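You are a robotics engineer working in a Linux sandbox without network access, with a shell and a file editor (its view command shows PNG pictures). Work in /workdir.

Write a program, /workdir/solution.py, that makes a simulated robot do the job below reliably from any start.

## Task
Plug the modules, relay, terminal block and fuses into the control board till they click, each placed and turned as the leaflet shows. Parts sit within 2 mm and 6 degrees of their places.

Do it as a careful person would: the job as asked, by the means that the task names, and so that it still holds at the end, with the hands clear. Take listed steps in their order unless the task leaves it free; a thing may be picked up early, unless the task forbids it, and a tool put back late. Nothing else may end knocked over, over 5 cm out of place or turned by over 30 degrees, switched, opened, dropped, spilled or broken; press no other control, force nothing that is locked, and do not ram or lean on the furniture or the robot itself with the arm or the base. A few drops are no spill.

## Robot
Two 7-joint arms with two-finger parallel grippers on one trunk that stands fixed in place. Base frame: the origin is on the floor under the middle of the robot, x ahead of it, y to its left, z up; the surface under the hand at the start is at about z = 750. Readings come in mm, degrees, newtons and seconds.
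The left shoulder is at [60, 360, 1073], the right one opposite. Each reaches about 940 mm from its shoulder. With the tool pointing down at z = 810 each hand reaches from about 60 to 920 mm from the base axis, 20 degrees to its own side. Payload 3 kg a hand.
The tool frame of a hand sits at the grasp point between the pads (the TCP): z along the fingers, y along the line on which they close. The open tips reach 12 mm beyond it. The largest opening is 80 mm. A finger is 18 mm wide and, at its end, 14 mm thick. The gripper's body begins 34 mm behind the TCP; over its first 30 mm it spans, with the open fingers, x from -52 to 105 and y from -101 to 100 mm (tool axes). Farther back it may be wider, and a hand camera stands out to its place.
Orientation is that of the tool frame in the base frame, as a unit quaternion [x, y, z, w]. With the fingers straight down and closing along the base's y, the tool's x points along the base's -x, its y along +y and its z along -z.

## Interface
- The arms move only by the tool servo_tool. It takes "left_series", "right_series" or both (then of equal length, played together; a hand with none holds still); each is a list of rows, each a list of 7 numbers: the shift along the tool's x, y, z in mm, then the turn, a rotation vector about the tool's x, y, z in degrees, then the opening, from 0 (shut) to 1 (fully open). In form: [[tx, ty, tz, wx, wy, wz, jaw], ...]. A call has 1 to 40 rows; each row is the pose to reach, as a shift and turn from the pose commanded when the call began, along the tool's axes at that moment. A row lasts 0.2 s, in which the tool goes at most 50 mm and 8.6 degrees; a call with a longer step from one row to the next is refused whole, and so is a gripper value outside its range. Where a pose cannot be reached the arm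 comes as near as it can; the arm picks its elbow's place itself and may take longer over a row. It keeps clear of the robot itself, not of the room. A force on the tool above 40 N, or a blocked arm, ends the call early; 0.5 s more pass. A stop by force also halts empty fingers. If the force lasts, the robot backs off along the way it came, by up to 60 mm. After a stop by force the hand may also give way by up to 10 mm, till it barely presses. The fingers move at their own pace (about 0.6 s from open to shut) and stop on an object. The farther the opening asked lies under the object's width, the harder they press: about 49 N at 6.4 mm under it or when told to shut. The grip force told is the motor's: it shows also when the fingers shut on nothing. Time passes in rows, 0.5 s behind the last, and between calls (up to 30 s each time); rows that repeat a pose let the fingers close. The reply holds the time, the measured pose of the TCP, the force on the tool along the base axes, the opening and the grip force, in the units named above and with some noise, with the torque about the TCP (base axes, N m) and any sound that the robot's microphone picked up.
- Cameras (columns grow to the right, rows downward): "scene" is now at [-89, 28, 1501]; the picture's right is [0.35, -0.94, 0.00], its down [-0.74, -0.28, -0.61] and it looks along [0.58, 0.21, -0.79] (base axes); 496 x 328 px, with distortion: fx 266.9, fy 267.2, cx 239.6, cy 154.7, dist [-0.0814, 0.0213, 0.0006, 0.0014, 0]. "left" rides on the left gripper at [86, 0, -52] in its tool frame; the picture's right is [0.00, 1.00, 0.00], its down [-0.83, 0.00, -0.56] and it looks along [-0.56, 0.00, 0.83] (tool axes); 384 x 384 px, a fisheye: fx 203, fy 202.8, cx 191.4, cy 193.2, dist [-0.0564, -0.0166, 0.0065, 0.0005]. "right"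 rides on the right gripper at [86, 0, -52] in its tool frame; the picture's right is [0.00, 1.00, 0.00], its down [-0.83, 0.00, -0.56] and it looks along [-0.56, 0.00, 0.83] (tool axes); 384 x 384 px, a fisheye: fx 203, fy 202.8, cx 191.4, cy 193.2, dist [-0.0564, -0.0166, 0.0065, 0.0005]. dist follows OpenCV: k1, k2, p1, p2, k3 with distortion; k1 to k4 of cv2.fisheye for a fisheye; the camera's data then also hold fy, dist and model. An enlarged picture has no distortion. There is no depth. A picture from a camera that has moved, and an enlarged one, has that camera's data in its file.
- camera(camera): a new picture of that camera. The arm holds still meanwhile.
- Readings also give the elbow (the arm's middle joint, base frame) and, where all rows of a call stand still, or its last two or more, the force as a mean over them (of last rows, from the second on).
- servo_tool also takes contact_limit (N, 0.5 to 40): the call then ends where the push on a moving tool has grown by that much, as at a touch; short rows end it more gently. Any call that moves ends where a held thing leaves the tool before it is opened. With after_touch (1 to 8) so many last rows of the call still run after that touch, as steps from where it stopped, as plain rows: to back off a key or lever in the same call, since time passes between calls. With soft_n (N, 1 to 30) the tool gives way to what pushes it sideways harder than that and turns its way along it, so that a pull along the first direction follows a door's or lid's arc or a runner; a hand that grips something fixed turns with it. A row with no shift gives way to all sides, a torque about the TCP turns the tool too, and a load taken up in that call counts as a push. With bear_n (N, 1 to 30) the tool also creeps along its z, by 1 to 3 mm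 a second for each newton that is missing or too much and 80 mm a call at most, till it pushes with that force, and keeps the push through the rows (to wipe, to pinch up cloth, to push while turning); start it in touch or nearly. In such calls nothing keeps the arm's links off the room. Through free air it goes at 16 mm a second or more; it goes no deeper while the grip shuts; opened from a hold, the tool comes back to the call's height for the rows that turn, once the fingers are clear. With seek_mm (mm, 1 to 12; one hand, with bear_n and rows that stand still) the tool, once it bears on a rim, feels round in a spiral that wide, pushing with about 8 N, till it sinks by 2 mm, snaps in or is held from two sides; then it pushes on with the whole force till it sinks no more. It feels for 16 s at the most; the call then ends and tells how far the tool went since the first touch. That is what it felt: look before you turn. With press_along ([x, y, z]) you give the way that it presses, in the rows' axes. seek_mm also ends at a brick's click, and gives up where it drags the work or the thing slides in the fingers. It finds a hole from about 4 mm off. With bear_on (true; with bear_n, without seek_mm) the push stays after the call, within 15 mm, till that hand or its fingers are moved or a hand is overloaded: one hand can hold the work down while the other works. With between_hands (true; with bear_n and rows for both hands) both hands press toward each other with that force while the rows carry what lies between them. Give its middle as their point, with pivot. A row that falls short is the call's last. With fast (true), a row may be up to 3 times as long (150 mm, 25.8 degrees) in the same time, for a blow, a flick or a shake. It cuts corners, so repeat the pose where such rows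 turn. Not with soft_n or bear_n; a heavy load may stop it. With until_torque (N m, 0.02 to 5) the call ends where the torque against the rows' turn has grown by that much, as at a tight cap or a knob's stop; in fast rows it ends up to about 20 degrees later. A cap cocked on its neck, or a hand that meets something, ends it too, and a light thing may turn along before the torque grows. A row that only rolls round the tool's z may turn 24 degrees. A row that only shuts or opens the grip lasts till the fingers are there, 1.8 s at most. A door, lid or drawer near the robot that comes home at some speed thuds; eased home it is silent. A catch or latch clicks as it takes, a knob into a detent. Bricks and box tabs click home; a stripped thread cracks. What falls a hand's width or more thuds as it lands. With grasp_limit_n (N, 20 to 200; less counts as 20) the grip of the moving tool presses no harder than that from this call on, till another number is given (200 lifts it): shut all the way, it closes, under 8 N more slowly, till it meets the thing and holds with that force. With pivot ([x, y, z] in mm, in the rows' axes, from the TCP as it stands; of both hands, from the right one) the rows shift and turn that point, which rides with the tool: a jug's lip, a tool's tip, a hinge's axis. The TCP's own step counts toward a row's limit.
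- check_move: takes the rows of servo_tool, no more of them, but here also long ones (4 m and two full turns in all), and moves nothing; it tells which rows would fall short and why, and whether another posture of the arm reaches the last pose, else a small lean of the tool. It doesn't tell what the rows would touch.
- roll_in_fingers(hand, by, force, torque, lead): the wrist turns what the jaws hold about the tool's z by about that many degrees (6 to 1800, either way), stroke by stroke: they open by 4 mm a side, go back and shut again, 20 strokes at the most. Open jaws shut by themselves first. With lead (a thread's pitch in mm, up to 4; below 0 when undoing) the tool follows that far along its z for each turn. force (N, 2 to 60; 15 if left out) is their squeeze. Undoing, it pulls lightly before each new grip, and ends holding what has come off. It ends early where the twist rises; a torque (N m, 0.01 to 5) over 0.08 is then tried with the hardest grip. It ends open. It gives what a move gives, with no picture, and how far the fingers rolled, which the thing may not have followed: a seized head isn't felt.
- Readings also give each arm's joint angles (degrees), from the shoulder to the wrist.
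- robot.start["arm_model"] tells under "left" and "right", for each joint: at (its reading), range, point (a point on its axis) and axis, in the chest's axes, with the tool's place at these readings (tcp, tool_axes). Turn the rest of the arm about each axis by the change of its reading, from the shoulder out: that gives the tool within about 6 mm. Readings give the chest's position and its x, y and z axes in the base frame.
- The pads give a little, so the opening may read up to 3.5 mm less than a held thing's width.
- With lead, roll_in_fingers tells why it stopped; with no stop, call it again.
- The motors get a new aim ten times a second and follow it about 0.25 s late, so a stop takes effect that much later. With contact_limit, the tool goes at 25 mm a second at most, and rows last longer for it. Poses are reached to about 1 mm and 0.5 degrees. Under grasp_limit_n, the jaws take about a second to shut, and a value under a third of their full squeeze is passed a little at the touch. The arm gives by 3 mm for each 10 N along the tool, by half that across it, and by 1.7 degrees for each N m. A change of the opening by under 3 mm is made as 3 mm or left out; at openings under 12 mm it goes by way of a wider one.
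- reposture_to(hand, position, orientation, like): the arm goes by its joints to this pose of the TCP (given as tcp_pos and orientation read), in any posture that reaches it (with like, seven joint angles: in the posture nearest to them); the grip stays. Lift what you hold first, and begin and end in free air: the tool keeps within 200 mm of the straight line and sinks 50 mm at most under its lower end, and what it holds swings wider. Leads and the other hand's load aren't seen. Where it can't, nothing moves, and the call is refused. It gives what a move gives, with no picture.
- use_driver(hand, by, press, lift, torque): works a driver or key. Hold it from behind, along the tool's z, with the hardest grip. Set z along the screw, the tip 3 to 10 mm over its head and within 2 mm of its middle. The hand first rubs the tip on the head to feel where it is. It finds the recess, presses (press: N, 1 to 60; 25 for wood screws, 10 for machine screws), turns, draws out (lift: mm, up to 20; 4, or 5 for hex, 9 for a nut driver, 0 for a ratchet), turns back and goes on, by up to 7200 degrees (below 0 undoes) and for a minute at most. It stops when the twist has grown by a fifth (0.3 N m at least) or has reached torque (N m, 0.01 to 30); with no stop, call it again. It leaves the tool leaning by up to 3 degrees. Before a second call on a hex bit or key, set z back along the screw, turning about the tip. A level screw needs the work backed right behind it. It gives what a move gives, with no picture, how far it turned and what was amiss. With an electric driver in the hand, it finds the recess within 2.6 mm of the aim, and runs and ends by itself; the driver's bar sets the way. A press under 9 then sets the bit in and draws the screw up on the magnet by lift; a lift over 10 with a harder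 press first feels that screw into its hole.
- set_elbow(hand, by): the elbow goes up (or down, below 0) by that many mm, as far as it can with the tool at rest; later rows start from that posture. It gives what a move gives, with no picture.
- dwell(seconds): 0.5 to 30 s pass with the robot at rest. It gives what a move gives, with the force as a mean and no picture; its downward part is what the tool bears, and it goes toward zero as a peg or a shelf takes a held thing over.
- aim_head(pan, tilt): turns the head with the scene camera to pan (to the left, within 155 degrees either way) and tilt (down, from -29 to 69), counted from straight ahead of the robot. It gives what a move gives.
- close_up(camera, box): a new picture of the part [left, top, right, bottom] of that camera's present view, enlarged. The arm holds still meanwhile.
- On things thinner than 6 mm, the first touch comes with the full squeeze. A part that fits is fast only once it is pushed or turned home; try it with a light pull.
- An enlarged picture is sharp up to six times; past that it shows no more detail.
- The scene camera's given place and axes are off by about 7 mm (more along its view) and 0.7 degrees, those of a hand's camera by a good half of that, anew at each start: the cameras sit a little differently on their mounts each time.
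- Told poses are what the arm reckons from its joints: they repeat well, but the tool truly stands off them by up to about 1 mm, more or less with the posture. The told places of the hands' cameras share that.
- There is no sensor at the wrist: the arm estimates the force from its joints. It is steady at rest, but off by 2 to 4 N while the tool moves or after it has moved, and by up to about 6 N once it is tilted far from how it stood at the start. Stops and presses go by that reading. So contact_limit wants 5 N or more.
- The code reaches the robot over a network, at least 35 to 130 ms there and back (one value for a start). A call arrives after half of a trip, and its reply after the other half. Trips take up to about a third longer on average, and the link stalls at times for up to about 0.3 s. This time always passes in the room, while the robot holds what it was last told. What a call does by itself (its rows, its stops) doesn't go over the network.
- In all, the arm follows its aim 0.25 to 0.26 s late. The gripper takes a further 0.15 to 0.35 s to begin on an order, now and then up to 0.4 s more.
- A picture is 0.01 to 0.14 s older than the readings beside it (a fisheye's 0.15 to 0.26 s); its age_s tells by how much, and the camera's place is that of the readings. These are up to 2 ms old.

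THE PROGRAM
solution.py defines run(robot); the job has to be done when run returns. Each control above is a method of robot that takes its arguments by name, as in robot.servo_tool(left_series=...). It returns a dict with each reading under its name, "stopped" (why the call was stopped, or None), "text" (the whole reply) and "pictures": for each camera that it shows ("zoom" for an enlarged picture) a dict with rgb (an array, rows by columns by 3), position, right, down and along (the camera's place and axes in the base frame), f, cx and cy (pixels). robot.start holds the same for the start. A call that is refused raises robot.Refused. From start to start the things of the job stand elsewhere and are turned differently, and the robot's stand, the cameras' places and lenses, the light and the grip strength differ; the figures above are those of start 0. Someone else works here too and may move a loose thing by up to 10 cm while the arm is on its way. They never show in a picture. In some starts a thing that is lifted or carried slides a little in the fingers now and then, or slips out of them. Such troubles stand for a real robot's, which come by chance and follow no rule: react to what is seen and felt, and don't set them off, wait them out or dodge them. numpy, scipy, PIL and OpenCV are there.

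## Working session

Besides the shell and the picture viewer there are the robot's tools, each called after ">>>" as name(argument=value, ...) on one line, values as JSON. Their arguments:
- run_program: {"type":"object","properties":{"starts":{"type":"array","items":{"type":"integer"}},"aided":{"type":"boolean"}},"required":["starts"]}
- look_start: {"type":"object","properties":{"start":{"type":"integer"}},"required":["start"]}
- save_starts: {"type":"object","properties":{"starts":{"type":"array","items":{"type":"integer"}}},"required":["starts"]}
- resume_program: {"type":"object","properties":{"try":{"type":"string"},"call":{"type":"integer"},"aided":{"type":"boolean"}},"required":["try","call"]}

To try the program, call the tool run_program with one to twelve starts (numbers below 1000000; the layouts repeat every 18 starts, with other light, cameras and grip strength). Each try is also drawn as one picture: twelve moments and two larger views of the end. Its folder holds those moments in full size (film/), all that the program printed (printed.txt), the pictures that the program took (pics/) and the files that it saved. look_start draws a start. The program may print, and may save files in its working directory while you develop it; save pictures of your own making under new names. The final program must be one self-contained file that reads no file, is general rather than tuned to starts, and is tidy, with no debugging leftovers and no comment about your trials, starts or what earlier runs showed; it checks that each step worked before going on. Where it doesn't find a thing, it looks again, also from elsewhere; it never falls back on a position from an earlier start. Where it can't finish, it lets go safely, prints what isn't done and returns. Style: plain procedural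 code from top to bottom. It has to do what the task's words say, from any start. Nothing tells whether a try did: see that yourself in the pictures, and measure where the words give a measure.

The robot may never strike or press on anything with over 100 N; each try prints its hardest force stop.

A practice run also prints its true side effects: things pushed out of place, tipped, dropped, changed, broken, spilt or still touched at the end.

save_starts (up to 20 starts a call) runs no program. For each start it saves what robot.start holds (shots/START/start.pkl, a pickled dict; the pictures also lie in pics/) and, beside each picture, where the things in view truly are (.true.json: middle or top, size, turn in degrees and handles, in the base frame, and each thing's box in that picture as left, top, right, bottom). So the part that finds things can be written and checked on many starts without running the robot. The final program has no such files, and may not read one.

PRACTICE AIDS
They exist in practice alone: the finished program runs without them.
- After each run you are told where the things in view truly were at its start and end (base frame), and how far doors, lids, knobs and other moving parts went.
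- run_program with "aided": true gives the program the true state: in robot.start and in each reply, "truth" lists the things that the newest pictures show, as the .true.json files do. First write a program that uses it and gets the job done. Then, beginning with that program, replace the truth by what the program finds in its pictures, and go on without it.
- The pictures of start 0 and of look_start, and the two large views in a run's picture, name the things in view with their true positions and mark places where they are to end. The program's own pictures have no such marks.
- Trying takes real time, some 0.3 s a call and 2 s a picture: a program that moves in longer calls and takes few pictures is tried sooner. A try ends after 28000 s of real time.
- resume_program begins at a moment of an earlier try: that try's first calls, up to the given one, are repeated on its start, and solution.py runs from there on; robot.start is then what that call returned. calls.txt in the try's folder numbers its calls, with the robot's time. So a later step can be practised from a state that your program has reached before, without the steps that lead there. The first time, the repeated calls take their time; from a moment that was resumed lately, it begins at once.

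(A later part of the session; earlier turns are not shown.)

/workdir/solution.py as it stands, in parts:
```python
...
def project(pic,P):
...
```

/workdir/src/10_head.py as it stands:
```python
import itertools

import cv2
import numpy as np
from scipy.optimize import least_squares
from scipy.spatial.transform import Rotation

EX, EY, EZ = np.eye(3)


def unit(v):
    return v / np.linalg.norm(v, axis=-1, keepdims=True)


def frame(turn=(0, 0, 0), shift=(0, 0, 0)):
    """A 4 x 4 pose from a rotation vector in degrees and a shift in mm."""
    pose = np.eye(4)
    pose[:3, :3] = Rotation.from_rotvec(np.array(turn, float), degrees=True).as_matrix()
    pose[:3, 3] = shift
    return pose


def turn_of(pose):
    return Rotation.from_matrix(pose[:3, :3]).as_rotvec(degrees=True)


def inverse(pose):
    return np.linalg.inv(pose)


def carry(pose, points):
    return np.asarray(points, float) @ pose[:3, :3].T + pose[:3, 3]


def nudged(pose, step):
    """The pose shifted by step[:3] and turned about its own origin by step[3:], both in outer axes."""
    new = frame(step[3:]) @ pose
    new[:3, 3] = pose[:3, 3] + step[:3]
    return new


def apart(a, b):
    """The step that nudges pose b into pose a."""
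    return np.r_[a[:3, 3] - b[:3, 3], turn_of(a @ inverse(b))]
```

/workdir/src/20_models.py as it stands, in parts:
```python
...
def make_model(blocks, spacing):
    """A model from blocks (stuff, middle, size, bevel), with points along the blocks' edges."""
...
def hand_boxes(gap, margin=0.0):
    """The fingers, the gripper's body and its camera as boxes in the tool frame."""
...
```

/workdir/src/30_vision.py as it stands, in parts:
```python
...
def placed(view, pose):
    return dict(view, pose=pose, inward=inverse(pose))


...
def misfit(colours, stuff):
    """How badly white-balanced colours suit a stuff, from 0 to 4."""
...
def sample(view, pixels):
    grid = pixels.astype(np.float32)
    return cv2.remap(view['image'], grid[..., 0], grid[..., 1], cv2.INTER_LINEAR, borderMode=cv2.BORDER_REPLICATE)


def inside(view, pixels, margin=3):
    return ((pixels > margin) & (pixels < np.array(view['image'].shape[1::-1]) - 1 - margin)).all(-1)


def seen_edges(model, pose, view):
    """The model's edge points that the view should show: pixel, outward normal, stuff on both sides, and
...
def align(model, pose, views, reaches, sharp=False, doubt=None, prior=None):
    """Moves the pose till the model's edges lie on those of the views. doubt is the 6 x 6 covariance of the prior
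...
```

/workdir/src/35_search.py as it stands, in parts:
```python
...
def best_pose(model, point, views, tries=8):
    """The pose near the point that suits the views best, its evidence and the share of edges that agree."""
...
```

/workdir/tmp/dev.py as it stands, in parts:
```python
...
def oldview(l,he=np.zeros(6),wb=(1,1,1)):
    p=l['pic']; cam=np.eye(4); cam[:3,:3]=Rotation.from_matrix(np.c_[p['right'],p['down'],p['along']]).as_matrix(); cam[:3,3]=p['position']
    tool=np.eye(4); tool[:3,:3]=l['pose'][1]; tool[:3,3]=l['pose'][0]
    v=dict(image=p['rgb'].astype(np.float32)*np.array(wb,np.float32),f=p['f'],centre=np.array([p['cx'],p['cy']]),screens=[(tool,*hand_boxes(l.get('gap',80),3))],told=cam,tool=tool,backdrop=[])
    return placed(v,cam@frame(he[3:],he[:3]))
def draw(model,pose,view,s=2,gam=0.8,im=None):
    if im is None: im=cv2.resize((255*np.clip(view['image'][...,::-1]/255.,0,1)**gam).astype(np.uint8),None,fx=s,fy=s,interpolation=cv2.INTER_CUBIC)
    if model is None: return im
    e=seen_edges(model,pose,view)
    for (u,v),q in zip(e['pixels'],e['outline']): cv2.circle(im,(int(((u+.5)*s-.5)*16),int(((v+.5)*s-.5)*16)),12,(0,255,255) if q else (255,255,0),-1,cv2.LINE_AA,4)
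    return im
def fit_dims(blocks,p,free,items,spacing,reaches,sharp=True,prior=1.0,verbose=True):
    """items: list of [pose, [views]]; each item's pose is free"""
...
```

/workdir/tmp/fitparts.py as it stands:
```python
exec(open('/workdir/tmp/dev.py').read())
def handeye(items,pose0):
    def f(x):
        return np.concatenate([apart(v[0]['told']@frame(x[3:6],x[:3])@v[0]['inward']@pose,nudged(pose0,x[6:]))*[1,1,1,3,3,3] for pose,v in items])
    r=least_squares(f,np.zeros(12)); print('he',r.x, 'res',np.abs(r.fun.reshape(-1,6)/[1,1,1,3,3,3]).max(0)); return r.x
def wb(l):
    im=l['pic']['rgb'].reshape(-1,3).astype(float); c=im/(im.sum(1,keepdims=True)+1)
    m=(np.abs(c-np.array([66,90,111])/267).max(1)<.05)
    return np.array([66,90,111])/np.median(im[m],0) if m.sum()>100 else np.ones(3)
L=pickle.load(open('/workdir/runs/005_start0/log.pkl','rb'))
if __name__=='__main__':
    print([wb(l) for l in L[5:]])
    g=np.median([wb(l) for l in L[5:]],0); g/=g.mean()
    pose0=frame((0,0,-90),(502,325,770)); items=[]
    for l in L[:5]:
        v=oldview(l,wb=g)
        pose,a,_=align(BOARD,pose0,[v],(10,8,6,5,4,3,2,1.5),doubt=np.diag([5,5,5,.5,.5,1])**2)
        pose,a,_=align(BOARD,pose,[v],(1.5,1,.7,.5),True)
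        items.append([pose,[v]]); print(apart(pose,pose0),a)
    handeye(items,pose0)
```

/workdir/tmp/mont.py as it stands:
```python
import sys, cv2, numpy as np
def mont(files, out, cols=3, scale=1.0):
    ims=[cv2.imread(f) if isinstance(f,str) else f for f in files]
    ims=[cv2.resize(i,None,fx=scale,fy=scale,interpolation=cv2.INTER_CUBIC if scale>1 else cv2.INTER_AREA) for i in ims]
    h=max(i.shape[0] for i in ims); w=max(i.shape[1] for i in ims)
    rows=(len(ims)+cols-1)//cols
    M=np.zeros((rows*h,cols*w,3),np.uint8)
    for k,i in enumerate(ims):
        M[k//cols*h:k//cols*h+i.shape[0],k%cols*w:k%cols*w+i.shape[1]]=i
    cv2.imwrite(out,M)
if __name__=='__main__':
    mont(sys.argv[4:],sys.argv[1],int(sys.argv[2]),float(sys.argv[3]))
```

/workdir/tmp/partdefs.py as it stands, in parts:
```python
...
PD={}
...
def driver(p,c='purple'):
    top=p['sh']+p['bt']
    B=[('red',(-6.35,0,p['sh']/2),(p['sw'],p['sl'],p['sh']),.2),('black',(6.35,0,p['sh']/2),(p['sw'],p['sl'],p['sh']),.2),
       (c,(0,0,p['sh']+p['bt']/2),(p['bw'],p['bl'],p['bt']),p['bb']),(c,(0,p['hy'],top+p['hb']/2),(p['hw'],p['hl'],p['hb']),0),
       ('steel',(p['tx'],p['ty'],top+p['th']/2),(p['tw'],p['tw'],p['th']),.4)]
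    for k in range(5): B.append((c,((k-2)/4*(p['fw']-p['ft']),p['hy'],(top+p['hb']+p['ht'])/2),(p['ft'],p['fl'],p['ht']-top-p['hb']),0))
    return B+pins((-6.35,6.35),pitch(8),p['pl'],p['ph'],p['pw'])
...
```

View /workdir/tmp/a.png

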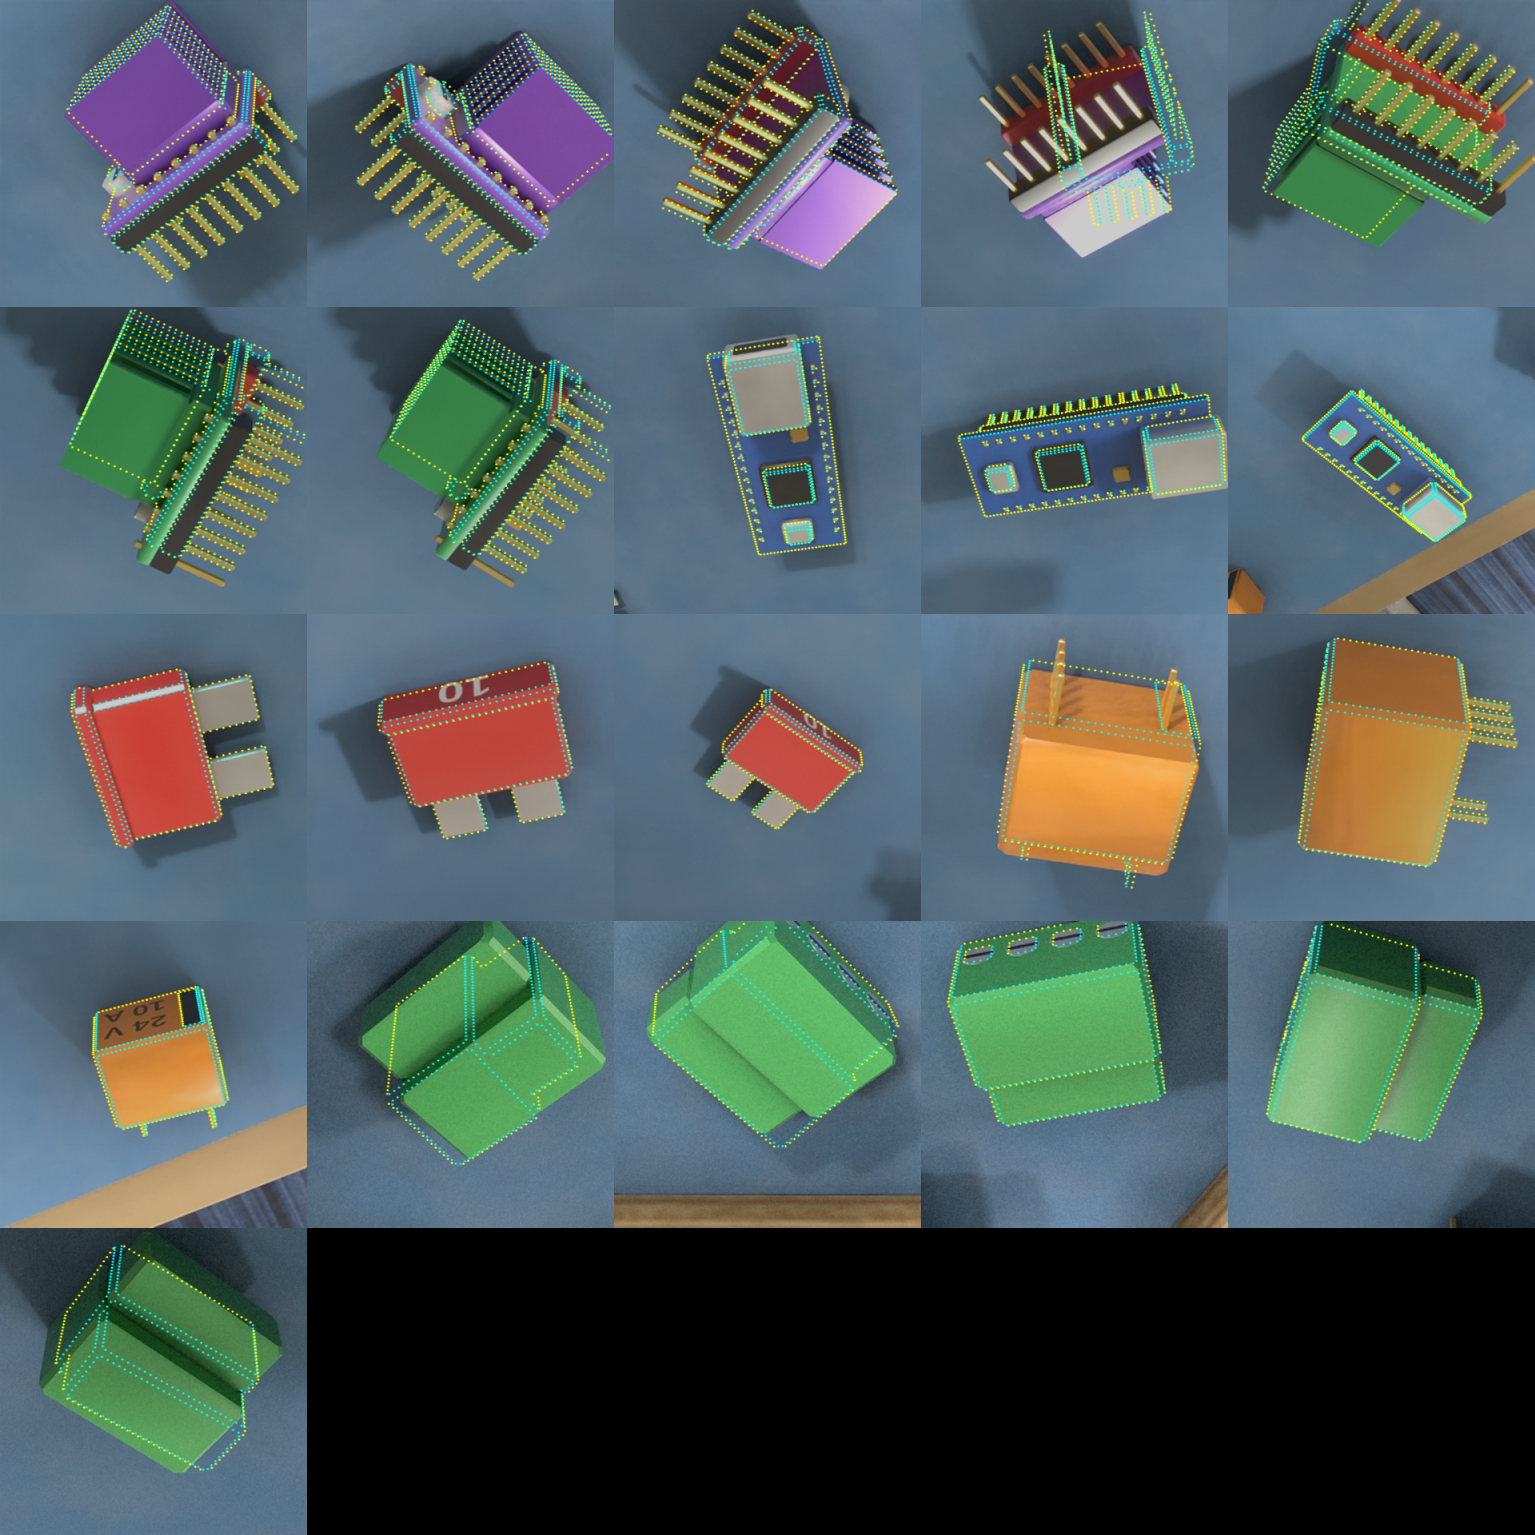

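```bash
cd /workdir && cat > src/40_robot.py <<'E'
live = {}
hands = {'left': dict(side=1, jaw=80.0), 'right': dict(side=-1, jaw=80.0)}


def act(control, **arguments):
    """Calls a control of the robot and keeps its readings."""
    live['now'] = getattr(live['robot'], control)(**arguments)
    return live['now']


def tool(hand):
    pose = frame(shift=live['now'][hand + '_tcp_pos'])
    pose[:3, :3] = Rotation.from_quat(live['now'][hand + '_orientation']).as_matrix()
    return pose


def gap(hand):
    return live['now'][hand + '_finger_gap']


def downward(heading, place=(0, 0, 0), lean=(0, 0, 0)):
    """The tool pointing down at a heading, then leaned by a rotation vector."""
    return frame(lean, place) @ frame((0, 0, heading)) @ frame((0, 180, 0))


def lean_and_heading(hand, pose):
    """The arguments of downward for a pose, with the heading counted within the wrist's range."""
    axis = np.cross(-EZ, pose[:3, 2])
    lean = unit(axis + 1e-12) * np.degrees(np.arctan2(np.linalg.norm(axis), -pose[2, 2]))
    closing = (frame(-lean) @ pose)[:3, 1]
    side = hands[hand]['side']
    middle = np.degrees(np.arctan2(pose[1, 3] - side * SHOULDER[1], pose[0, 3] - SHOULDER[0])) - 45 * side
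    return np.r_[lean, (np.degrees(np.arctan2(-closing[0], closing[1])) - middle + 180) % 360 - 180 + middle]


def between(hand, start, end, stride=35.0):
    """The poses on the direct way from start to end, a row's step apart."""
    a, b = (np.r_[pose[:3, 3], lean_and_heading(hand, pose)] for pose in (start, end))
    count = int(max(np.linalg.norm((b - a)[:3]) / stride, np.linalg.norm((b - a)[3:]) * 5 / stride)) + 1
    return [downward(c[6], c[:3], c[3:6]) for c in np.linspace(a, b, count + 1)[1:]]


def rows_for(hand, poses):
    back = inverse(tool(hand))
    return [[*map(float, (back @ pose)[:3, 3]), *map(float, turn_of(back @ pose)), hands[hand]['jaw'] / 80]
            for pose in poses]


def glide(hand, target, stride=35.0, **options):
    """Goes straight to the target and comes to rest; tells whether it got there."""
    for _ in range(6):
        poses = between(hand, tool(hand), target, stride)
        reply = act('servo_tool', **{hand + '_series': rows_for(hand, (poses + [target])[:20])}, **options)
        if reply['stopped'] or len(poses) < 20:
            break
    miss = apart(target, tool(hand))
    return not reply['stopped'] and np.linalg.norm(miss[:3]) < 5 and np.linalg.norm(miss[3:]) < 3


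def set_jaw(hand, opening, **options):
    hands[hand]['jaw'] = opening
    act('servo_tool', **{hand + '_series': [[0, 0, 0, 0, 0, 0, opening / 80]] * 3}, **options)


def told_camera(picture):
    pose = frame(shift=picture['position'])
    pose[:3, :3] = Rotation.from_matrix(np.c_[picture['right'], picture['down'], picture['along']]).as_matrix()
    return pose


def camera(hand):
    return tool(hand) @ hands[hand]['mount'] @ hands[hand]['fix']


def look(hand, point, radius):
    """An enlarged view from that hand's camera of a ball round the point."""
    lens, local = hands[hand]['lens'], carry(inverse(camera(hand)), point)
    off = np.arctan2(np.linalg.norm(local[:2]), local[2])
    bent = off * (1 + sum(k * off ** (2 * n + 2) for n, k in enumerate(lens['dist'])))
    half = int(np.clip(lens['f'] * np.arctan2(radius, np.linalg.norm(local)), 32, 140))
    spot = np.array([lens['cx'], lens['cy']]) + lens['f'] * bent * unit(local[:2] + 1e-9)
    left, top = np.clip(spot - half, 0, np.array(lens['rgb'].shape[1::-1]) - 2 * half).astype(int).tolist()
    zoom = live['robot'].close_up(camera=hand, box=[left, top, left + 2 * half, top + 2 * half])['pictures']['zoom']
    told = told_camera(zoom)
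    at = told @ inverse(hands[hand]['mount'])
    other = 'left' if hand == 'right' else 'right'
    view = dict(image=zoom['rgb'].astype(np.float32) * hands[hand]['gain'], f=zoom['f'], tool=at, backdrop=[],
                centre=np.array([zoom['cx'], zoom['cy']]),
                screens=[(at, *hand_boxes(gap(hand), 0.5)), (tool(other), *hand_boxes(gap(other), 1.5))])
    return placed(view, told @ hands[hand]['fix'])


def set_up(robot):
    live.update(robot=robot, now=robot.start)
    for hand, kit in hands.items():
        lens = robot.start['pictures'][hand]
        kit.update(lens=lens, mount=inverse(tool(hand)) @ told_camera(lens), fix=np.eye(4), gain=np.ones(3, np.float32))
E
cat > src/45_calib.py <<'E'
FINGER_LINES = [((8.8, 9.41, -4.3), (8.8, 9.41, 7)), ((8.8, 14.27, -4.3), (8.8, 14.27, 7)),
                ((7.7, 8.12, -5.32), (-7.7, 8.12, -5.32)), ((-8.8, 8.66, -6.32), (-10.2, 14.6, -17.32)),
                ((8.8, 16.28, -6.32), (10.2, 23.0, -18.32)), ((8.8, 8.66, -6.32), (10.2, 14.6, -17.32)),
                ((7.8, 10.5, 10.93), (7.8, 12.5, 10.93)), ((7.8, 2, 10.93), (7.8, 9, 10.93)),
                ((-8.8, 2, -5.32), (-8.8, 7.5, -5.32)), ((8.8, 1.5, -5.32), (8.8, 7.5, -5.32))]


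def finger_model(opening):
    """The lines of both fingers that the hand's own camera sees, in the tool frame."""
    ends = np.concatenate([(np.array(FINGER_LINES) + [0, opening / 2, 0]) * [1, side, 1] for side in (-1, 1)])
    points = np.concatenate([np.linspace(a, b, 14) for a, b in ends])
    runs = np.repeat(unit(ends[:, 1] - ends[:, 0]), 14, axis=0)
    return dict(points=points, runs=runs, faces=np.tile([EX, -EX + 0.1 * EY + 0.1 * EZ], (len(points), 1, 1)),
                owner=np.zeros(len(points), int), low=np.zeros((1, 3)), high=np.zeros((1, 3)),
                stuff=np.array([STUFF['steel']]))


def contrast_at(model, pose, view, shifts, blur):
    """For each shift of the pose, the mean contrast across the model's edges."""
    edges = seen_edges(model, pose, view)
    grey = cv2.GaussianBlur(np.log(view['image'].sum(2) + 30), (0, 0), blur)
    slopes = dict(view, image=np.dstack([cv2.Sobel(grey, -1, 1, 0), cv2.Sobel(grey, -1, 0, 1)]) * blur)
    pixels = project(view, carry(pose, model['points'][edges['pick']]) + shifts[:, None])
    across = np.abs((sample(slopes, pixels) * edges['normal']).sum(-1))
    return (np.sqrt(across) * inside(view, pixels)).mean(1)


def fit_fingers(views, opening):
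    """Where the views show the fingers to be, and the share of their edges that agree."""
    model, pose = finger_model(opening), views[0]['tool']
    ahead = unit(pose[:3, 3] - views[0]['pose'][:3, 3])
    axes = np.array([pose[:3, 1], np.cross(ahead, pose[:3, 1]), ahead])
    for spans, blur in (((8, 12, 14), 4.0), ((1.5, 1.5, 3), 1.5)):
        shifts = np.array(list(itertools.product(*(np.linspace(-span, span, 25) for span in spans)))) @ axes
        score = sum(contrast_at(model, pose, view, shifts, blur) for view in views)
        pose = nudged(pose, np.r_[shifts[score.argmax()], 0, 0, 0])
    doubt = np.diag([5.0] * 3 + [0.5] * 3) ** 2
    return align(model, pose, views, (0.8, 0.6, 0.5, 0.3, 0.25), sharp=True, doubt=doubt)[:2]


def calibrate(hand):
    """Finds how the camera truly sits on the hand from its own fingers; tells whether that worked."""
    views = [dict(look(hand, carry(tool(hand), (0, side * (gap(hand) / 2 + 10), -4)), 26), screens=[]) for side in (-1, 1)]
    seen, agreed = fit_fingers(views, gap(hand))
    if agreed > 0.6:
        hands[hand]['fix'] = inverse(hands[hand]['mount']) @ inverse(seen) @ views[0]['pose']
    return agreed > 0.6
E
cat > src/50_room.py <<'E'
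def mat_gain(colours):
    """The gains that give the mat, which most of these colours show, its proper colour."""
    proper, gain = COLOUR_TABLE[BACKGROUND, :3], np.ones(3)
    for tolerance in (0.08, 0.05, 0.03):
        balanced = colours * gain + 1
        like = np.linalg.norm(balanced / balanced.sum(1, keepdims=True) - proper / proper.sum(), axis=1) < tolerance
        if like.sum() > 50:
            gain = proper / np.median(colours[like], axis=0)
    return gain.astype(np.float32)


def floor_grid(pose, xs, ys):
    """The points of a grid in the pose's x-y plane, rows along y and columns along x."""
    return carry(pose, np.dstack([*np.meshgrid(xs, ys), np.zeros((len(ys), len(xs)))]))


def flat_search(model, view, height, middle, span, mesh, headings):
    """The level pose at that height, within span of the middle, where the view best shows the model on the mat."""
    ticks, size = np.arange(-span, span + 1, mesh), int(model['radius'] / mesh) + 4
    places = floor_grid(frame(shift=(*middle[:2], height)), ticks, ticks)
    pixels = project(view, places)
    costs = misfit(sample(view, pixels)[:, :, None], np.arange(len(STUFF))).astype(np.float32)
    costs[~inside(view, pixels)] = 1.5
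    own = floor_grid(np.eye(4), *[np.arange(-size, size + 1) * mesh] * 2)
    best = (np.inf, None)
    for heading in headings:
        local = carry(frame((0, 0, -heading)), own)
        over = ((local[:, :, None, :2] > model['low'][:, :2]) & (local[:, :, None, :2] < model['high'][:, :2])).all(-1)
        drawn = np.where(over.any(-1), model['stuff'][np.where(over, model['high'][:, 2], -99).argmax(-1)], BACKGROUND)
        near = (np.abs(local - model['middle'])[..., :2] < model['high'][:, :2].max(0) + 16).all(-1)
        masks = {k: ((drawn == k) & near).astype(np.float32) for k in set(drawn.flat)}
        cost = sum(cv2.matchTemplate(costs[..., k].copy(), mask / np.sqrt(mask.sum()), cv2.TM_CCORR)
                   for k, mask in masks.items()) / sum(np.sqrt(mask.sum()) for mask in masks.values())
        row, column = np.unravel_index(cost.argmin(), cost.shape)
        if cost.min() < best[0]:
            best = (cost.min(), frame((0, 0, heading), places[row + size, column + size]))
    return best[1], best[0]
E
python3 - <<'E'
s=open('/workdir/src/10_head.py').read()
s=s.replace("EX, EY, EZ = np.eye(3)\n","EX, EY, EZ = np.eye(3)\nSHOULDER = (60, 360)\n")
open('/workdir/src/10_head.py','w').write(s)
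E
cat > tmp/build.sh <<'E'
#!/bin/bash
# usage: build.sh [extra files appended]
cd /workdir
python3 - "$@" <<'P'
import glob,sys
parts=[open(f).read().strip('\n') for f in sorted(glob.glob('src/[0-9]*.py'))+sys.argv[1:]]
open('solution.py','w').write('\n\n\n'.join(parts)+'\n')
P
python3 -m py_compile solution.py && wc -l solution.py
E
chmod +x tmp/build.sh
cat > tmp/t_log.py <<'E'
import pickle, time
LOG = []
_look = look
def look(hand, point, radius):
    v = _look(hand, point, radius)
    LOG.append(dict(hand=hand, tag=live.get('tag'), raw=np.round(v['image'] / hands[hand]['gain']).astype(np.uint8), gain=hands[hand]['gain'], f=v['f'], centre=v['centre'],
                    tool=v['tool'], mount=hands[hand]['mount'], fix=hands[hand]['fix'], screens=v['screens'], gap=gap(hand), point=np.array(point), clock=live['now']['clock']))
    return v
def save(**extra):
    pickle.dump(dict(log=LOG, **extra), open('log.pkl', 'wb'))
np.set_printoptions(precision=2, suppress=True, linewidth=170)
E
cat > tmp/t_survey.py <<'E'
def run(robot):
    set_up(robot)
    truth = robot.start['truth']
    live['tag'] = 'first'
    v = look('left', (550, 340, 752), 400)
    hands['left']['gain'] = mat_gain(v['image'].reshape(-1, 3)); v['image'] *= hands['left']['gain']
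    board, cost = flat_search(BOARD, v, 770, (600, 340), 400, 4, range(0, 360, 5))
    print('board', board[:3, 3], turn_of(board), cost)
    c = board[:3, 3]
    glide('right', downward(0, (380, c[1] - 480, 1030)))
    live['tag'] = 'leaflet'
    z = robot.close_up(camera='scene', box=[150, 0, 350, 140])
    live['tag'] = 'finger'
    glide('left', downward(0, (max(c[0] - 60, 420), c[1], 960), (0, -25, 0)))
    print('cal', calibrate('left'), apart(hands['left']['fix'], np.eye(4)))
    set_jaw('left', 30)
    live['tag'] = 'finger30'
    look('left', tool('left')[:3, 3], 36)
    live['tag'] = 'leaflet'
    glide('left', downward(0, (c[0] - 20, c[1], 1080), (0, -12, 0)))
    look('left', c + (220, 0, 110), 190)
    set_jaw('left', 80)
    for n, (dx, dy, h) in enumerate(((-40, 0, 960), (-60, -110, 940))):
        glide('left', downward(0, (max(c[0] + dx, 400), c[1] + dy, h)))
        live['tag'] = 'tile%d' % n
        for x in (-105, 75):
            for y in (-180, 0, 180):
                look('left', (c[0] + x, c[1] + y, 752), 115)
        for t in truth:
            if max(t['size']) < 50 and t['centre'][2] < 800:
                live['tag'] = 'part%d %s' % (n, t['name'])
                look('left', t['centre'], 30)
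    save(truth=truth, board=board)
E
tmp/build.sh tmp/t_log.py tmp/t_survey.py
```

```text
588 solution.py
```

>>> run_program(starts=[0,1,2], aided=true)

```text
start 0: the program ran to its end; ended at 16 s after 43 calls; force stops 0; side effects: none; picture: runs/009_start0/film.png
truly, at the start (base frame, mm): purple driver module middle [532.0, 488.0, 759.0], turned 51.0 degrees; purple driver module middle [444.0, 463.0, 759.0], turned -137.0 degrees; purple driver module middle [339.0, 136.0, 759.0], turned 132.0 degrees; green driver module middle [384.0, 377.0, 759.0], turned 56.0 degrees; processor module middle [349.0, 195.0, 760.0], turned 10.0 degrees; red blade fuse middle [401.0, 147.0, 754.0], turned 13.0 degrees; blue blade fuse middle [542.0, 162.0, 759.0], turned -171.0 degrees; orange relay middle [334.0, 270.0, 760.0], turned 79.0 degrees; terminal block middle [556.0, 218.0, 762.0], turned -66.0 degrees; glue bottle cap middle [470.0, -120.0, 901.0], turned -90.0 degrees; glue bottle middle [470.0, -120.0, 821.0], turned -90.0 degrees; parts holder middle [496.0, 133.0, 759.0], turned -96.0 degrees; desk lamp middle [851.0, -150.0, 978.0], turned -60.0 degrees; control board leaflet middle [746.0, 334.0, 885.0], turned -107.0 degrees
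truly, at the end (base frame, mm): purple driver module middle [532.0, 488.0, 759.0], turned 51.0 degrees; purple driver module middle [444.0, 463.0, 759.0], turned -137.0 degrees; purple driver module middle [339.0, 136.0, 759.0], turned 132.0 degrees; green driver module middle [384.0, 377.0, 759.0], turned 56.0 degrees; processor module middle [349.0, 195.0, 760.0], turned 10.0 degrees; red blade fuse middle [401.0, 147.0, 754.0], turned 13.0 degrees; blue blade fuse middle [542.0, 162.0, 759.0], turned -171.0 degrees; orange relay middle [334.0, 270.0, 760.0], turned 79.0 degrees; terminal block middle [556.0, 218.0, 762.0], turned -66.0 degrees; glue bottle cap middle [470.0, -120.0, 901.0], turned -90.0 degrees; parts holder middle [496.0, 133.0, 759.0], turned -96.0 degrees; glue bottle middle [470.0, -120.0, 821.0], turned -90.0 degrees; control board leaflet middle [746.0, 334.0, 885.0], turned -107.0 degrees
board [496. 328. 770.] [  0.   0. -85.] 1.3500764
cal True [-1.9   1.86  9.79  0.29  0.11  0.31]

start 1: the program ran to its end; ended at 20 s after 43 calls; force stops 0; side effects: none; picture: runs/009_start1/film.png
truly, at the start (base frame, mm): purple driver module middle [601.0, 395.0, 759.0], turned -22.0 degrees; purple driver module middle [519.0, 494.0, 759.0], turned 93.0 degrees; purple driver module middle [527.0, 37.0, 759.0], turned -86.0 degrees; green driver module middle [776.0, 72.0, 759.0], turned -172.0 degrees; processor module middle [535.0, 160.0, 760.0], turned 92.0 degrees; red blade fuse middle [547.0, 395.0, 754.0], turned 175.0 degrees; blue blade fuse middle [711.0, 176.0, 760.0], turned -154.0 degrees; orange relay middle [578.0, 79.0, 760.0], turned 167.0 degrees; terminal block middle [588.0, 271.0, 758.0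], turned -119.0 degrees; glue bottle cap middle [670.0, -170.0, 901.0], turned -90.0 degrees; glue bottle middle [670.0, -170.0, 821.0], turned -90.0 degrees; parts holder middle [687.0, 90.0, 759.0], turned -90.0 degrees
truly, at the end (base frame, mm): purple driver module middle [601.0, 395.0, 759.0], turned -22.0 degrees; purple driver module middle [519.0, 494.0, 759.0], turned 93.0 degrees; purple driver module middle [527.0, 37.0, 759.0], turned -86.0 degrees; green driver module middle [776.0, 72.0, 759.0], turned -172.0 degrees; processor module middle [535.0, 160.0, 760.0], turned 92.0 degrees; red blade fuse middle [547.0, 395.0, 754.0], turned 175.0 degrees; blue blade fuse middle [711.0, 176.0, 760.0], turned -154.0 degrees; orange relay middle [578.0, 79.0, 760.0], turned 167.0 degrees; terminal block middle [588.0, 271.0, 758.0], turned -119.0 degrees; parts holder middle [687.0, 90.0, 759.0], turned -90.0 degrees; glue bottle cap middle [670.0, -170.0, 901.0], turned -90.0 degrees; control board leaflet middle [946.0, 251.0, 885.0], turned -100.0 degrees; glue bottle middle [670.0, -170.0, 821.0], turned -90.0 degrees
board [696. 288. 770.] [ -0.  -0. -90.] 1.541529
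cal True [-0.98 -4.14 -4.96 -0.52 -0.17 -0.22]

start 2: the program ran to its end; ended at 16 s after 43 calls; force stops 0; side effects: none; picture: runs/009_start2/film.png
truly, at the start (base frame, mm): purple driver module middle [571.0, 405.0, 759.0], turned 178.0 degrees; purple driver module middle [603.0, 249.0, 759.0], turned -54.0 degrees; purple driver module middle [619.0, 353.0, 759.0], turned -163.0 degrees; green driver module middle [587.0, 175.0, 759.0], turned -42.0 degrees; processor module middle [610.0, 101.0, 760.0], turned -118.0 degrees; red blade fuse middle [566.0, 337.0, 754.0], turned 7.0 degrees; blue blade fuse middle [632.0, 198.0, 762.0], turned -60.0 degrees; orange relay middle [542.0, 258.0, 760.0], turned 27.0 degrees; terminal block middle [733.0, 51.0, 763.0], turned -150.0 degrees; glue bottle cap middle [670.0, -170.0, 901.0], turned -90.0 degrees; glue bottle middle [670.0, -170.0, 821.0], turned -90.0 degrees; parts holder middle [750.0, 86.0, 759.0], turned -109.0 degrees
truly, at the end (base frame, mm): purple driver module middle [571.0, 405.0, 759.0], turned 178.0 degrees; purple driver module middle [603.0, 249.0, 759.0], turned -54.0 degrees; purple driver module middle [619.0, 353.0, 759.0], turned -163.0 degrees; green driver module middle [587.0, 175.0, 759.0], turned -42.0 degrees; processor module middle [610.0, 101.0, 760.0], turned -118.0 degrees; red blade fuse middle [566.0, 337.0, 754.0], turned 7.0 degrees; blue blade fuse middle [632.0, 198.0, 762.0], turned -60.0 degrees; orange relay middle [542.0, 258.0, 760.0], turned 27.0 degrees; terminal block middle [733.0, 51.0, 763.0], turned -150.0 degrees; parts holder middle [750.0, 86.0, 759.0], turned -109.0 degrees; glue bottle cap middle [670.0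, -170.0, 901.0], turned -90.0 degrees; control board leaflet middle [953.0, 292.0, 885.0], turned -90.0 degrees; glue bottle middle [670.0, -170.0, 821.0], turned -90.0 degrees
board [692. 280. 770.] [  0.   0. -85.] 1.4938513
cal True [-1.8   1.73  0.57 -0.4   0.07 -0.02]
```

```bash
cd /workdir && cat >> tmp/dev.py <<'E'

def load(folder):
    d=pickle.load(open(folder+'/log.pkl','rb')); d['views']=[]
    fix={l['hand']:l['fix'] for l in d['log']}; gain={l['hand']:l['gain'] for l in d['log']}
    for l in d['log']:
        v=dict(l,image=l['raw'].astype(np.float32)*gain[l['hand']],backdrop=[])
        d['views'].append(placed(v,l['tool']@l['mount']@fix[l['hand']]))
    return d
def tagged(d,start): return [v for v in d['views'] if (v['tag'] or '').startswith(start)]
E
cat > tmp/a1.py <<'E'
exec(open('/workdir/tmp/dev.py').read())
ims=[]
for s in (0,1,2):
    d=load(f'runs/009_start{s}')
    F=[v for v in d['views'] if v['tag'] in('finger','finger30')]
    for v in F:
        v['screens']=[]; m=finger_model(v['gap']); ims.append(draw(m,v['tool'],v,s=1,gam=.6))
        p,a,_=align(m,v['tool'],[v],(.5,.3,.25),True,np.diag([1,1,1,.05,.05,.05])**2); print(v['tag'],v['gap'],apart(p,v['tool']),a)
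    ims.append(draw(None,None,tagged(d,'leaflet')[0],s=1))
    for t in('tile0','tile1'):
        V=tagged(d,t); p,a,_=align(BOARD,d['board'],V,(8,6,5,4,3,2,1.5),doubt=np.diag([10,10,5,.5,.5,5])**2); p,a,_=align(BOARD,p,V,(1.5,1,.7),True); print(t,p[:3,3],turn_of(p),a)
mont(ims,'tmp/a.png',4)
E
python3 tmp/a1.py
```

```text
finger 79.9 [-0.04  0.02  0.01  0.   -0.    0.  ] 0.7571428571428571
finger 79.9 [ 0.42  0.18 -0.08  0.    0.   -0.  ] 0.6214285714285714
finger30 30.0 [ 0.07 -0.08  0.01  0.   -0.    0.  ] 0.7741935483870968
tile0 [497.81 329.15 769.02] [  0.46  -0.33 -90.08] 0.9042852674382234
tile1 [497.58 329.54 769.11] [  0.31  -0.06 -90.03] 0.9467731204258151
finger 80.2 [-0.02  0.01  0.01 -0.    0.    0.  ] 0.7928571428571428
finger 80.2 [ 0.05  0.02 -0.    0.    0.    0.  ] 0.7714285714285715
finger30 30.0 [-0.47 -0.16  0.1   0.   -0.    0.  ] 0.7299270072992701
tile0 [697.61 282.08 769.5 ] [  0.3    0.18 -89.41] 0.8565400843881856
tile1 [696.35 282.18 770.35] [  0.33   0.04 -89.41] 0.8915015115888478
finger 80.1 [-0.11  0.05  0.01 -0.    0.   -0.  ] 0.7357142857142858
finger 80.1 [ 0.05  0.05 -0.02 -0.    0.    0.  ] 0.7214285714285714
finger30 30.3 [ 0.25  0.   -0.13 -0.01  0.    0.  ] 0.7802197802197802
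tile0 [697.79 279.68 768.88] [ -0.14   0.08 -90.02] 0.8977707006369426
tile1 [698.01 279.89 768.59] [  0.12  -0.13 -89.89] 0.8959032907991941
```

View /workdir/tmp/a.png

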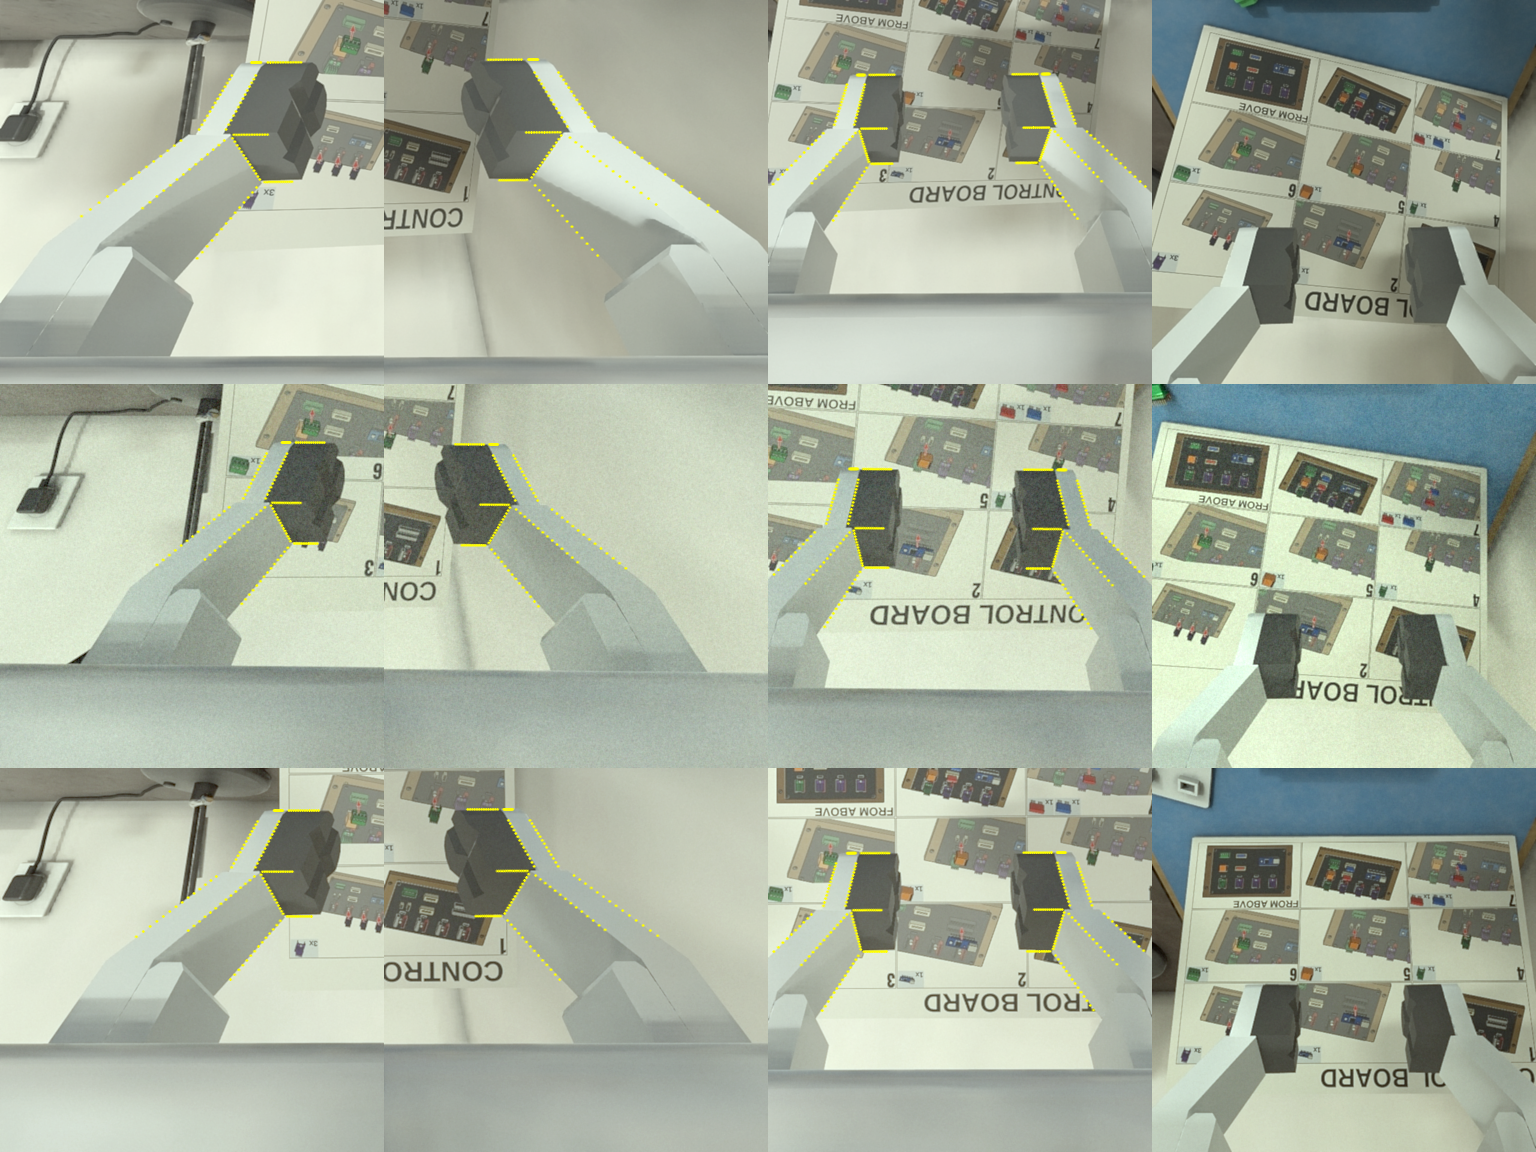

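```bash
cd /workdir && cat > tmp/fit2.py <<'E'
__name__='x'
exec(open('/workdir/tmp/fitparts.py').read()); exec(open('/workdir/tmp/partdefs.py').read())
he=np.array([-1.9,1.86,9.79,0.29,0.11,0.31])
L2=pickle.load(open('/workdir/runs/006_start12/log.pkl','rb'))
PD['driver'].update(hy=1,hl=14,fl=14)
sets={'driver':(driver,L[5:8]),'green':(lambda p:driver(p,'green'),L[10:13]),'processor':(processor,L[13:16]),'fuse':(fuse,L[17:20]),'relay':(relay,L[21:24]),'terminal':(terminal,L2[9:14])}
ims=[]
for name in sys.argv[1:]:
    fn,ls=sets[name]; p=PD['driver' if name=='green' else name]; m=make_model(fn(p),.5); items=[]
    g=np.median([wb(l) for l in ls],0)
    V=[oldview(l,he if name!='terminal' else np.array([0,-4.5,-2,0,0,0]),g) for l in ls]
    if name=='terminal':
        def cen(x):
            V=[oldview(l,np.r_[x[:3],0,0,0],g) for l in ls]; r=[]
            for v in V:
                c=misfit(v['image'],np.array(STUFF['green']))<1.5; r+=list(project(v,np.array([404,266,758.]))-np.argwhere(c).mean(0)[::-1])
            return np.r_[r,x]
        x=least_squares(cen,np.zeros(3),diff_step=None,x_scale=1).x; print(x); V=[oldview(l,np.r_[x,0,0,0],g) for l in ls]
    pose,ev,a=best_pose(m,ls[0]['P'].astype(float),V); print(name,carry(pose,m['middle']),pose[2,:3],round(ev),round(a,2))
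    for v in V:
        q=align(m,pose,[v],(1,.7,.5),True,doubt=np.diag([.7]*3+[.5]*3)**2)[0]; items.append([q,[v]])
    p=fit_dims(fn,p,list(p),items,.5,(1,.8,.6,.5,.4,.3,.3,.25),verbose=False,prior=.7)
    m=make_model(fn(p),.5)
    print(np.array([apart(q,pose) for q,_ in items]))
    ims+=[draw(m,q,v[0],s=1) for q,v in items]
mont(ims,'/workdir/tmp/a.png',4)
E
python3 tmp/fit2.py driver green processor fuse relay terminal
```

```text
driver [442.37 463.41 758.01] [ 1.   -0.01 -0.01] 284 0.58
{'pl': -6.01, 'ph': 5.16, 'pw': 0.51, 'sw': 1.84, 'sl': 20.35, 'sh': 2.97, 'bw': 15.73, 'bl': 19.49, 'bt': 1.7, 'bb': 0.02, 'hy': 0.93, 'hl': 13.59, 'hw': 10.07, 'hb': 2.42, 'ht': 16.07, 'ft': 1.95, 'ty': -6.92, 'tw': 3.11, 'th': 2.65, 'tx': 0.15, 'fw': 9.98, 'fl': 12.6}
[[ 0.54  0.71  0.4   2.89 -5.95 -0.45]
 [ 0.43 -0.33  0.51  3.33 -3.26  0.2 ]
 [ 3.27  0.    4.77 -1.5   1.15  0.92]]
green [383.6  376.32 759.18] [ 0.99 -0.   -0.16] 463 0.88
{'pl': -6.0, 'ph': 5.1, 'pw': 0.47, 'sw': 2.78, 'sl': 20.24, 'sh': 2.57, 'bw': 14.94, 'bl': 20.06, 'bt': 1.62, 'bb': -0.01, 'hy': 1.18, 'hl': 14.66, 'hw': 10.61, 'hb': 2.78, 'ht': 16.07, 'ft': 0.06, 'ty': -7.35, 'tw': 3.32, 'th': 2.14, 'tx': 0.28, 'fw': 10.59, 'fl': 13.93}
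[[-0.14 -0.28  0.29 -0.11 -0.12 -0.25]
 [-0.4   0.06 -0.78 -0.25  0.11  0.49]
 [-0.5  -0.24 -0.56 -0.6   0.29  0.18]]
processor [347.49 195.76 759.64] [0.   0.03 1.  ] 420 0.68
{'pl': -5.37, 'ph': 5.38, 'pw': 0.67, 'sw': 1.98, 'sl': 38.17, 'sh': 3.02, 'bx': 0.05, 'bl': 44.67, 'bw': 18.31, 'bt': 1.67, 'ux': -17.05, 'ul': 13.64, 'uw': 11.93, 'uh': 6.24, 'ub': -0.02, 'cx': 5.03, 'cl': 9.94, 'cw': 9.9, 'ch': 1.17, 'kx': 16.57, 'kl': 5.1, 'kw': 6.04, 'kh': 1.91}
[[ 1.29  0.01 -0.87 -1.93 -0.09 -0.18]
 [ 0.    0.24 -1.04 -1.18 -0.19 -0.07]
 [-1.56  0.17 -2.25  0.29  1.05  0.07]]
fuse [399.78 147.36 754.37] [-0.01  1.    0.05] 391 0.75
{'bl': 18.4, 'bt': 4.24, 'bh': 10.45, 'bb': 0.01, 'cl': 19.12, 'ct': 5.09, 'top': 12.42, 'cb': 0.0, 'kx': 4.66, 'kw': 5.21, 'kt': 0.46, 'kl': 6.61}
[[ 1.04  0.16 -1.58 -0.91  2.27 -0.6 ]
 [ 0.22  0.66 -1.5   0.96 -0.73 -0.21]
 [-1.    0.52 -1.88  1.92 -2.15 -0.8 ]]
relay [333.1  270.24 760.02] [ 0.01  1.   -0.  ] 592 0.93
{'l': 19.0, 'w': 14.69, 'h': 15.38, 'b': -0.01, 'pl': -6.04, 'pw': 0.62, 'x1': -6.07, 'x2': 6.13, 'sx': -6.75, 'sl': 3.02, 'sw': 13.26}
[[ 0.77  0.2  -1.22 -0.71 -0.28  0.14]
 [ 0.03  0.99 -1.82  0.04 -0.09  0.05]
 [-0.72  0.06 -1.3  -0.44  0.25 -0.41]]
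[-0.7   5.57  0.54]
terminal [402.25 265.88 759.85] [ 0.    1.   -0.04] 549 0.68
{'l': 21.06, 'w': 13.27, 'h': 12.43, 'b': 0.0, 'y': 0.05, 'gl': 20.02, 'gw': 7.5, 'gh': 7.71, 'gb': 0.0, 'sy': -1.72, 'sp': 5.07, 'sw': 2.78, 'wz': 5.0, 'ww': 3.0, 'wh': 3.0}
[[-0.85  3.42 -5.71  4.    0.95 -0.54]
 [-0.09 -0.72 -0.93  2.2   0.6   0.24]
 [-0.44  0.13 -1.35  3.02 -0.38  1.15]
 [ 0.33  0.52 -0.85  2.88 -0.36  0.33]
 [ 0.79 -0.5  -1.14  4.    0.73 -1.11]]
```

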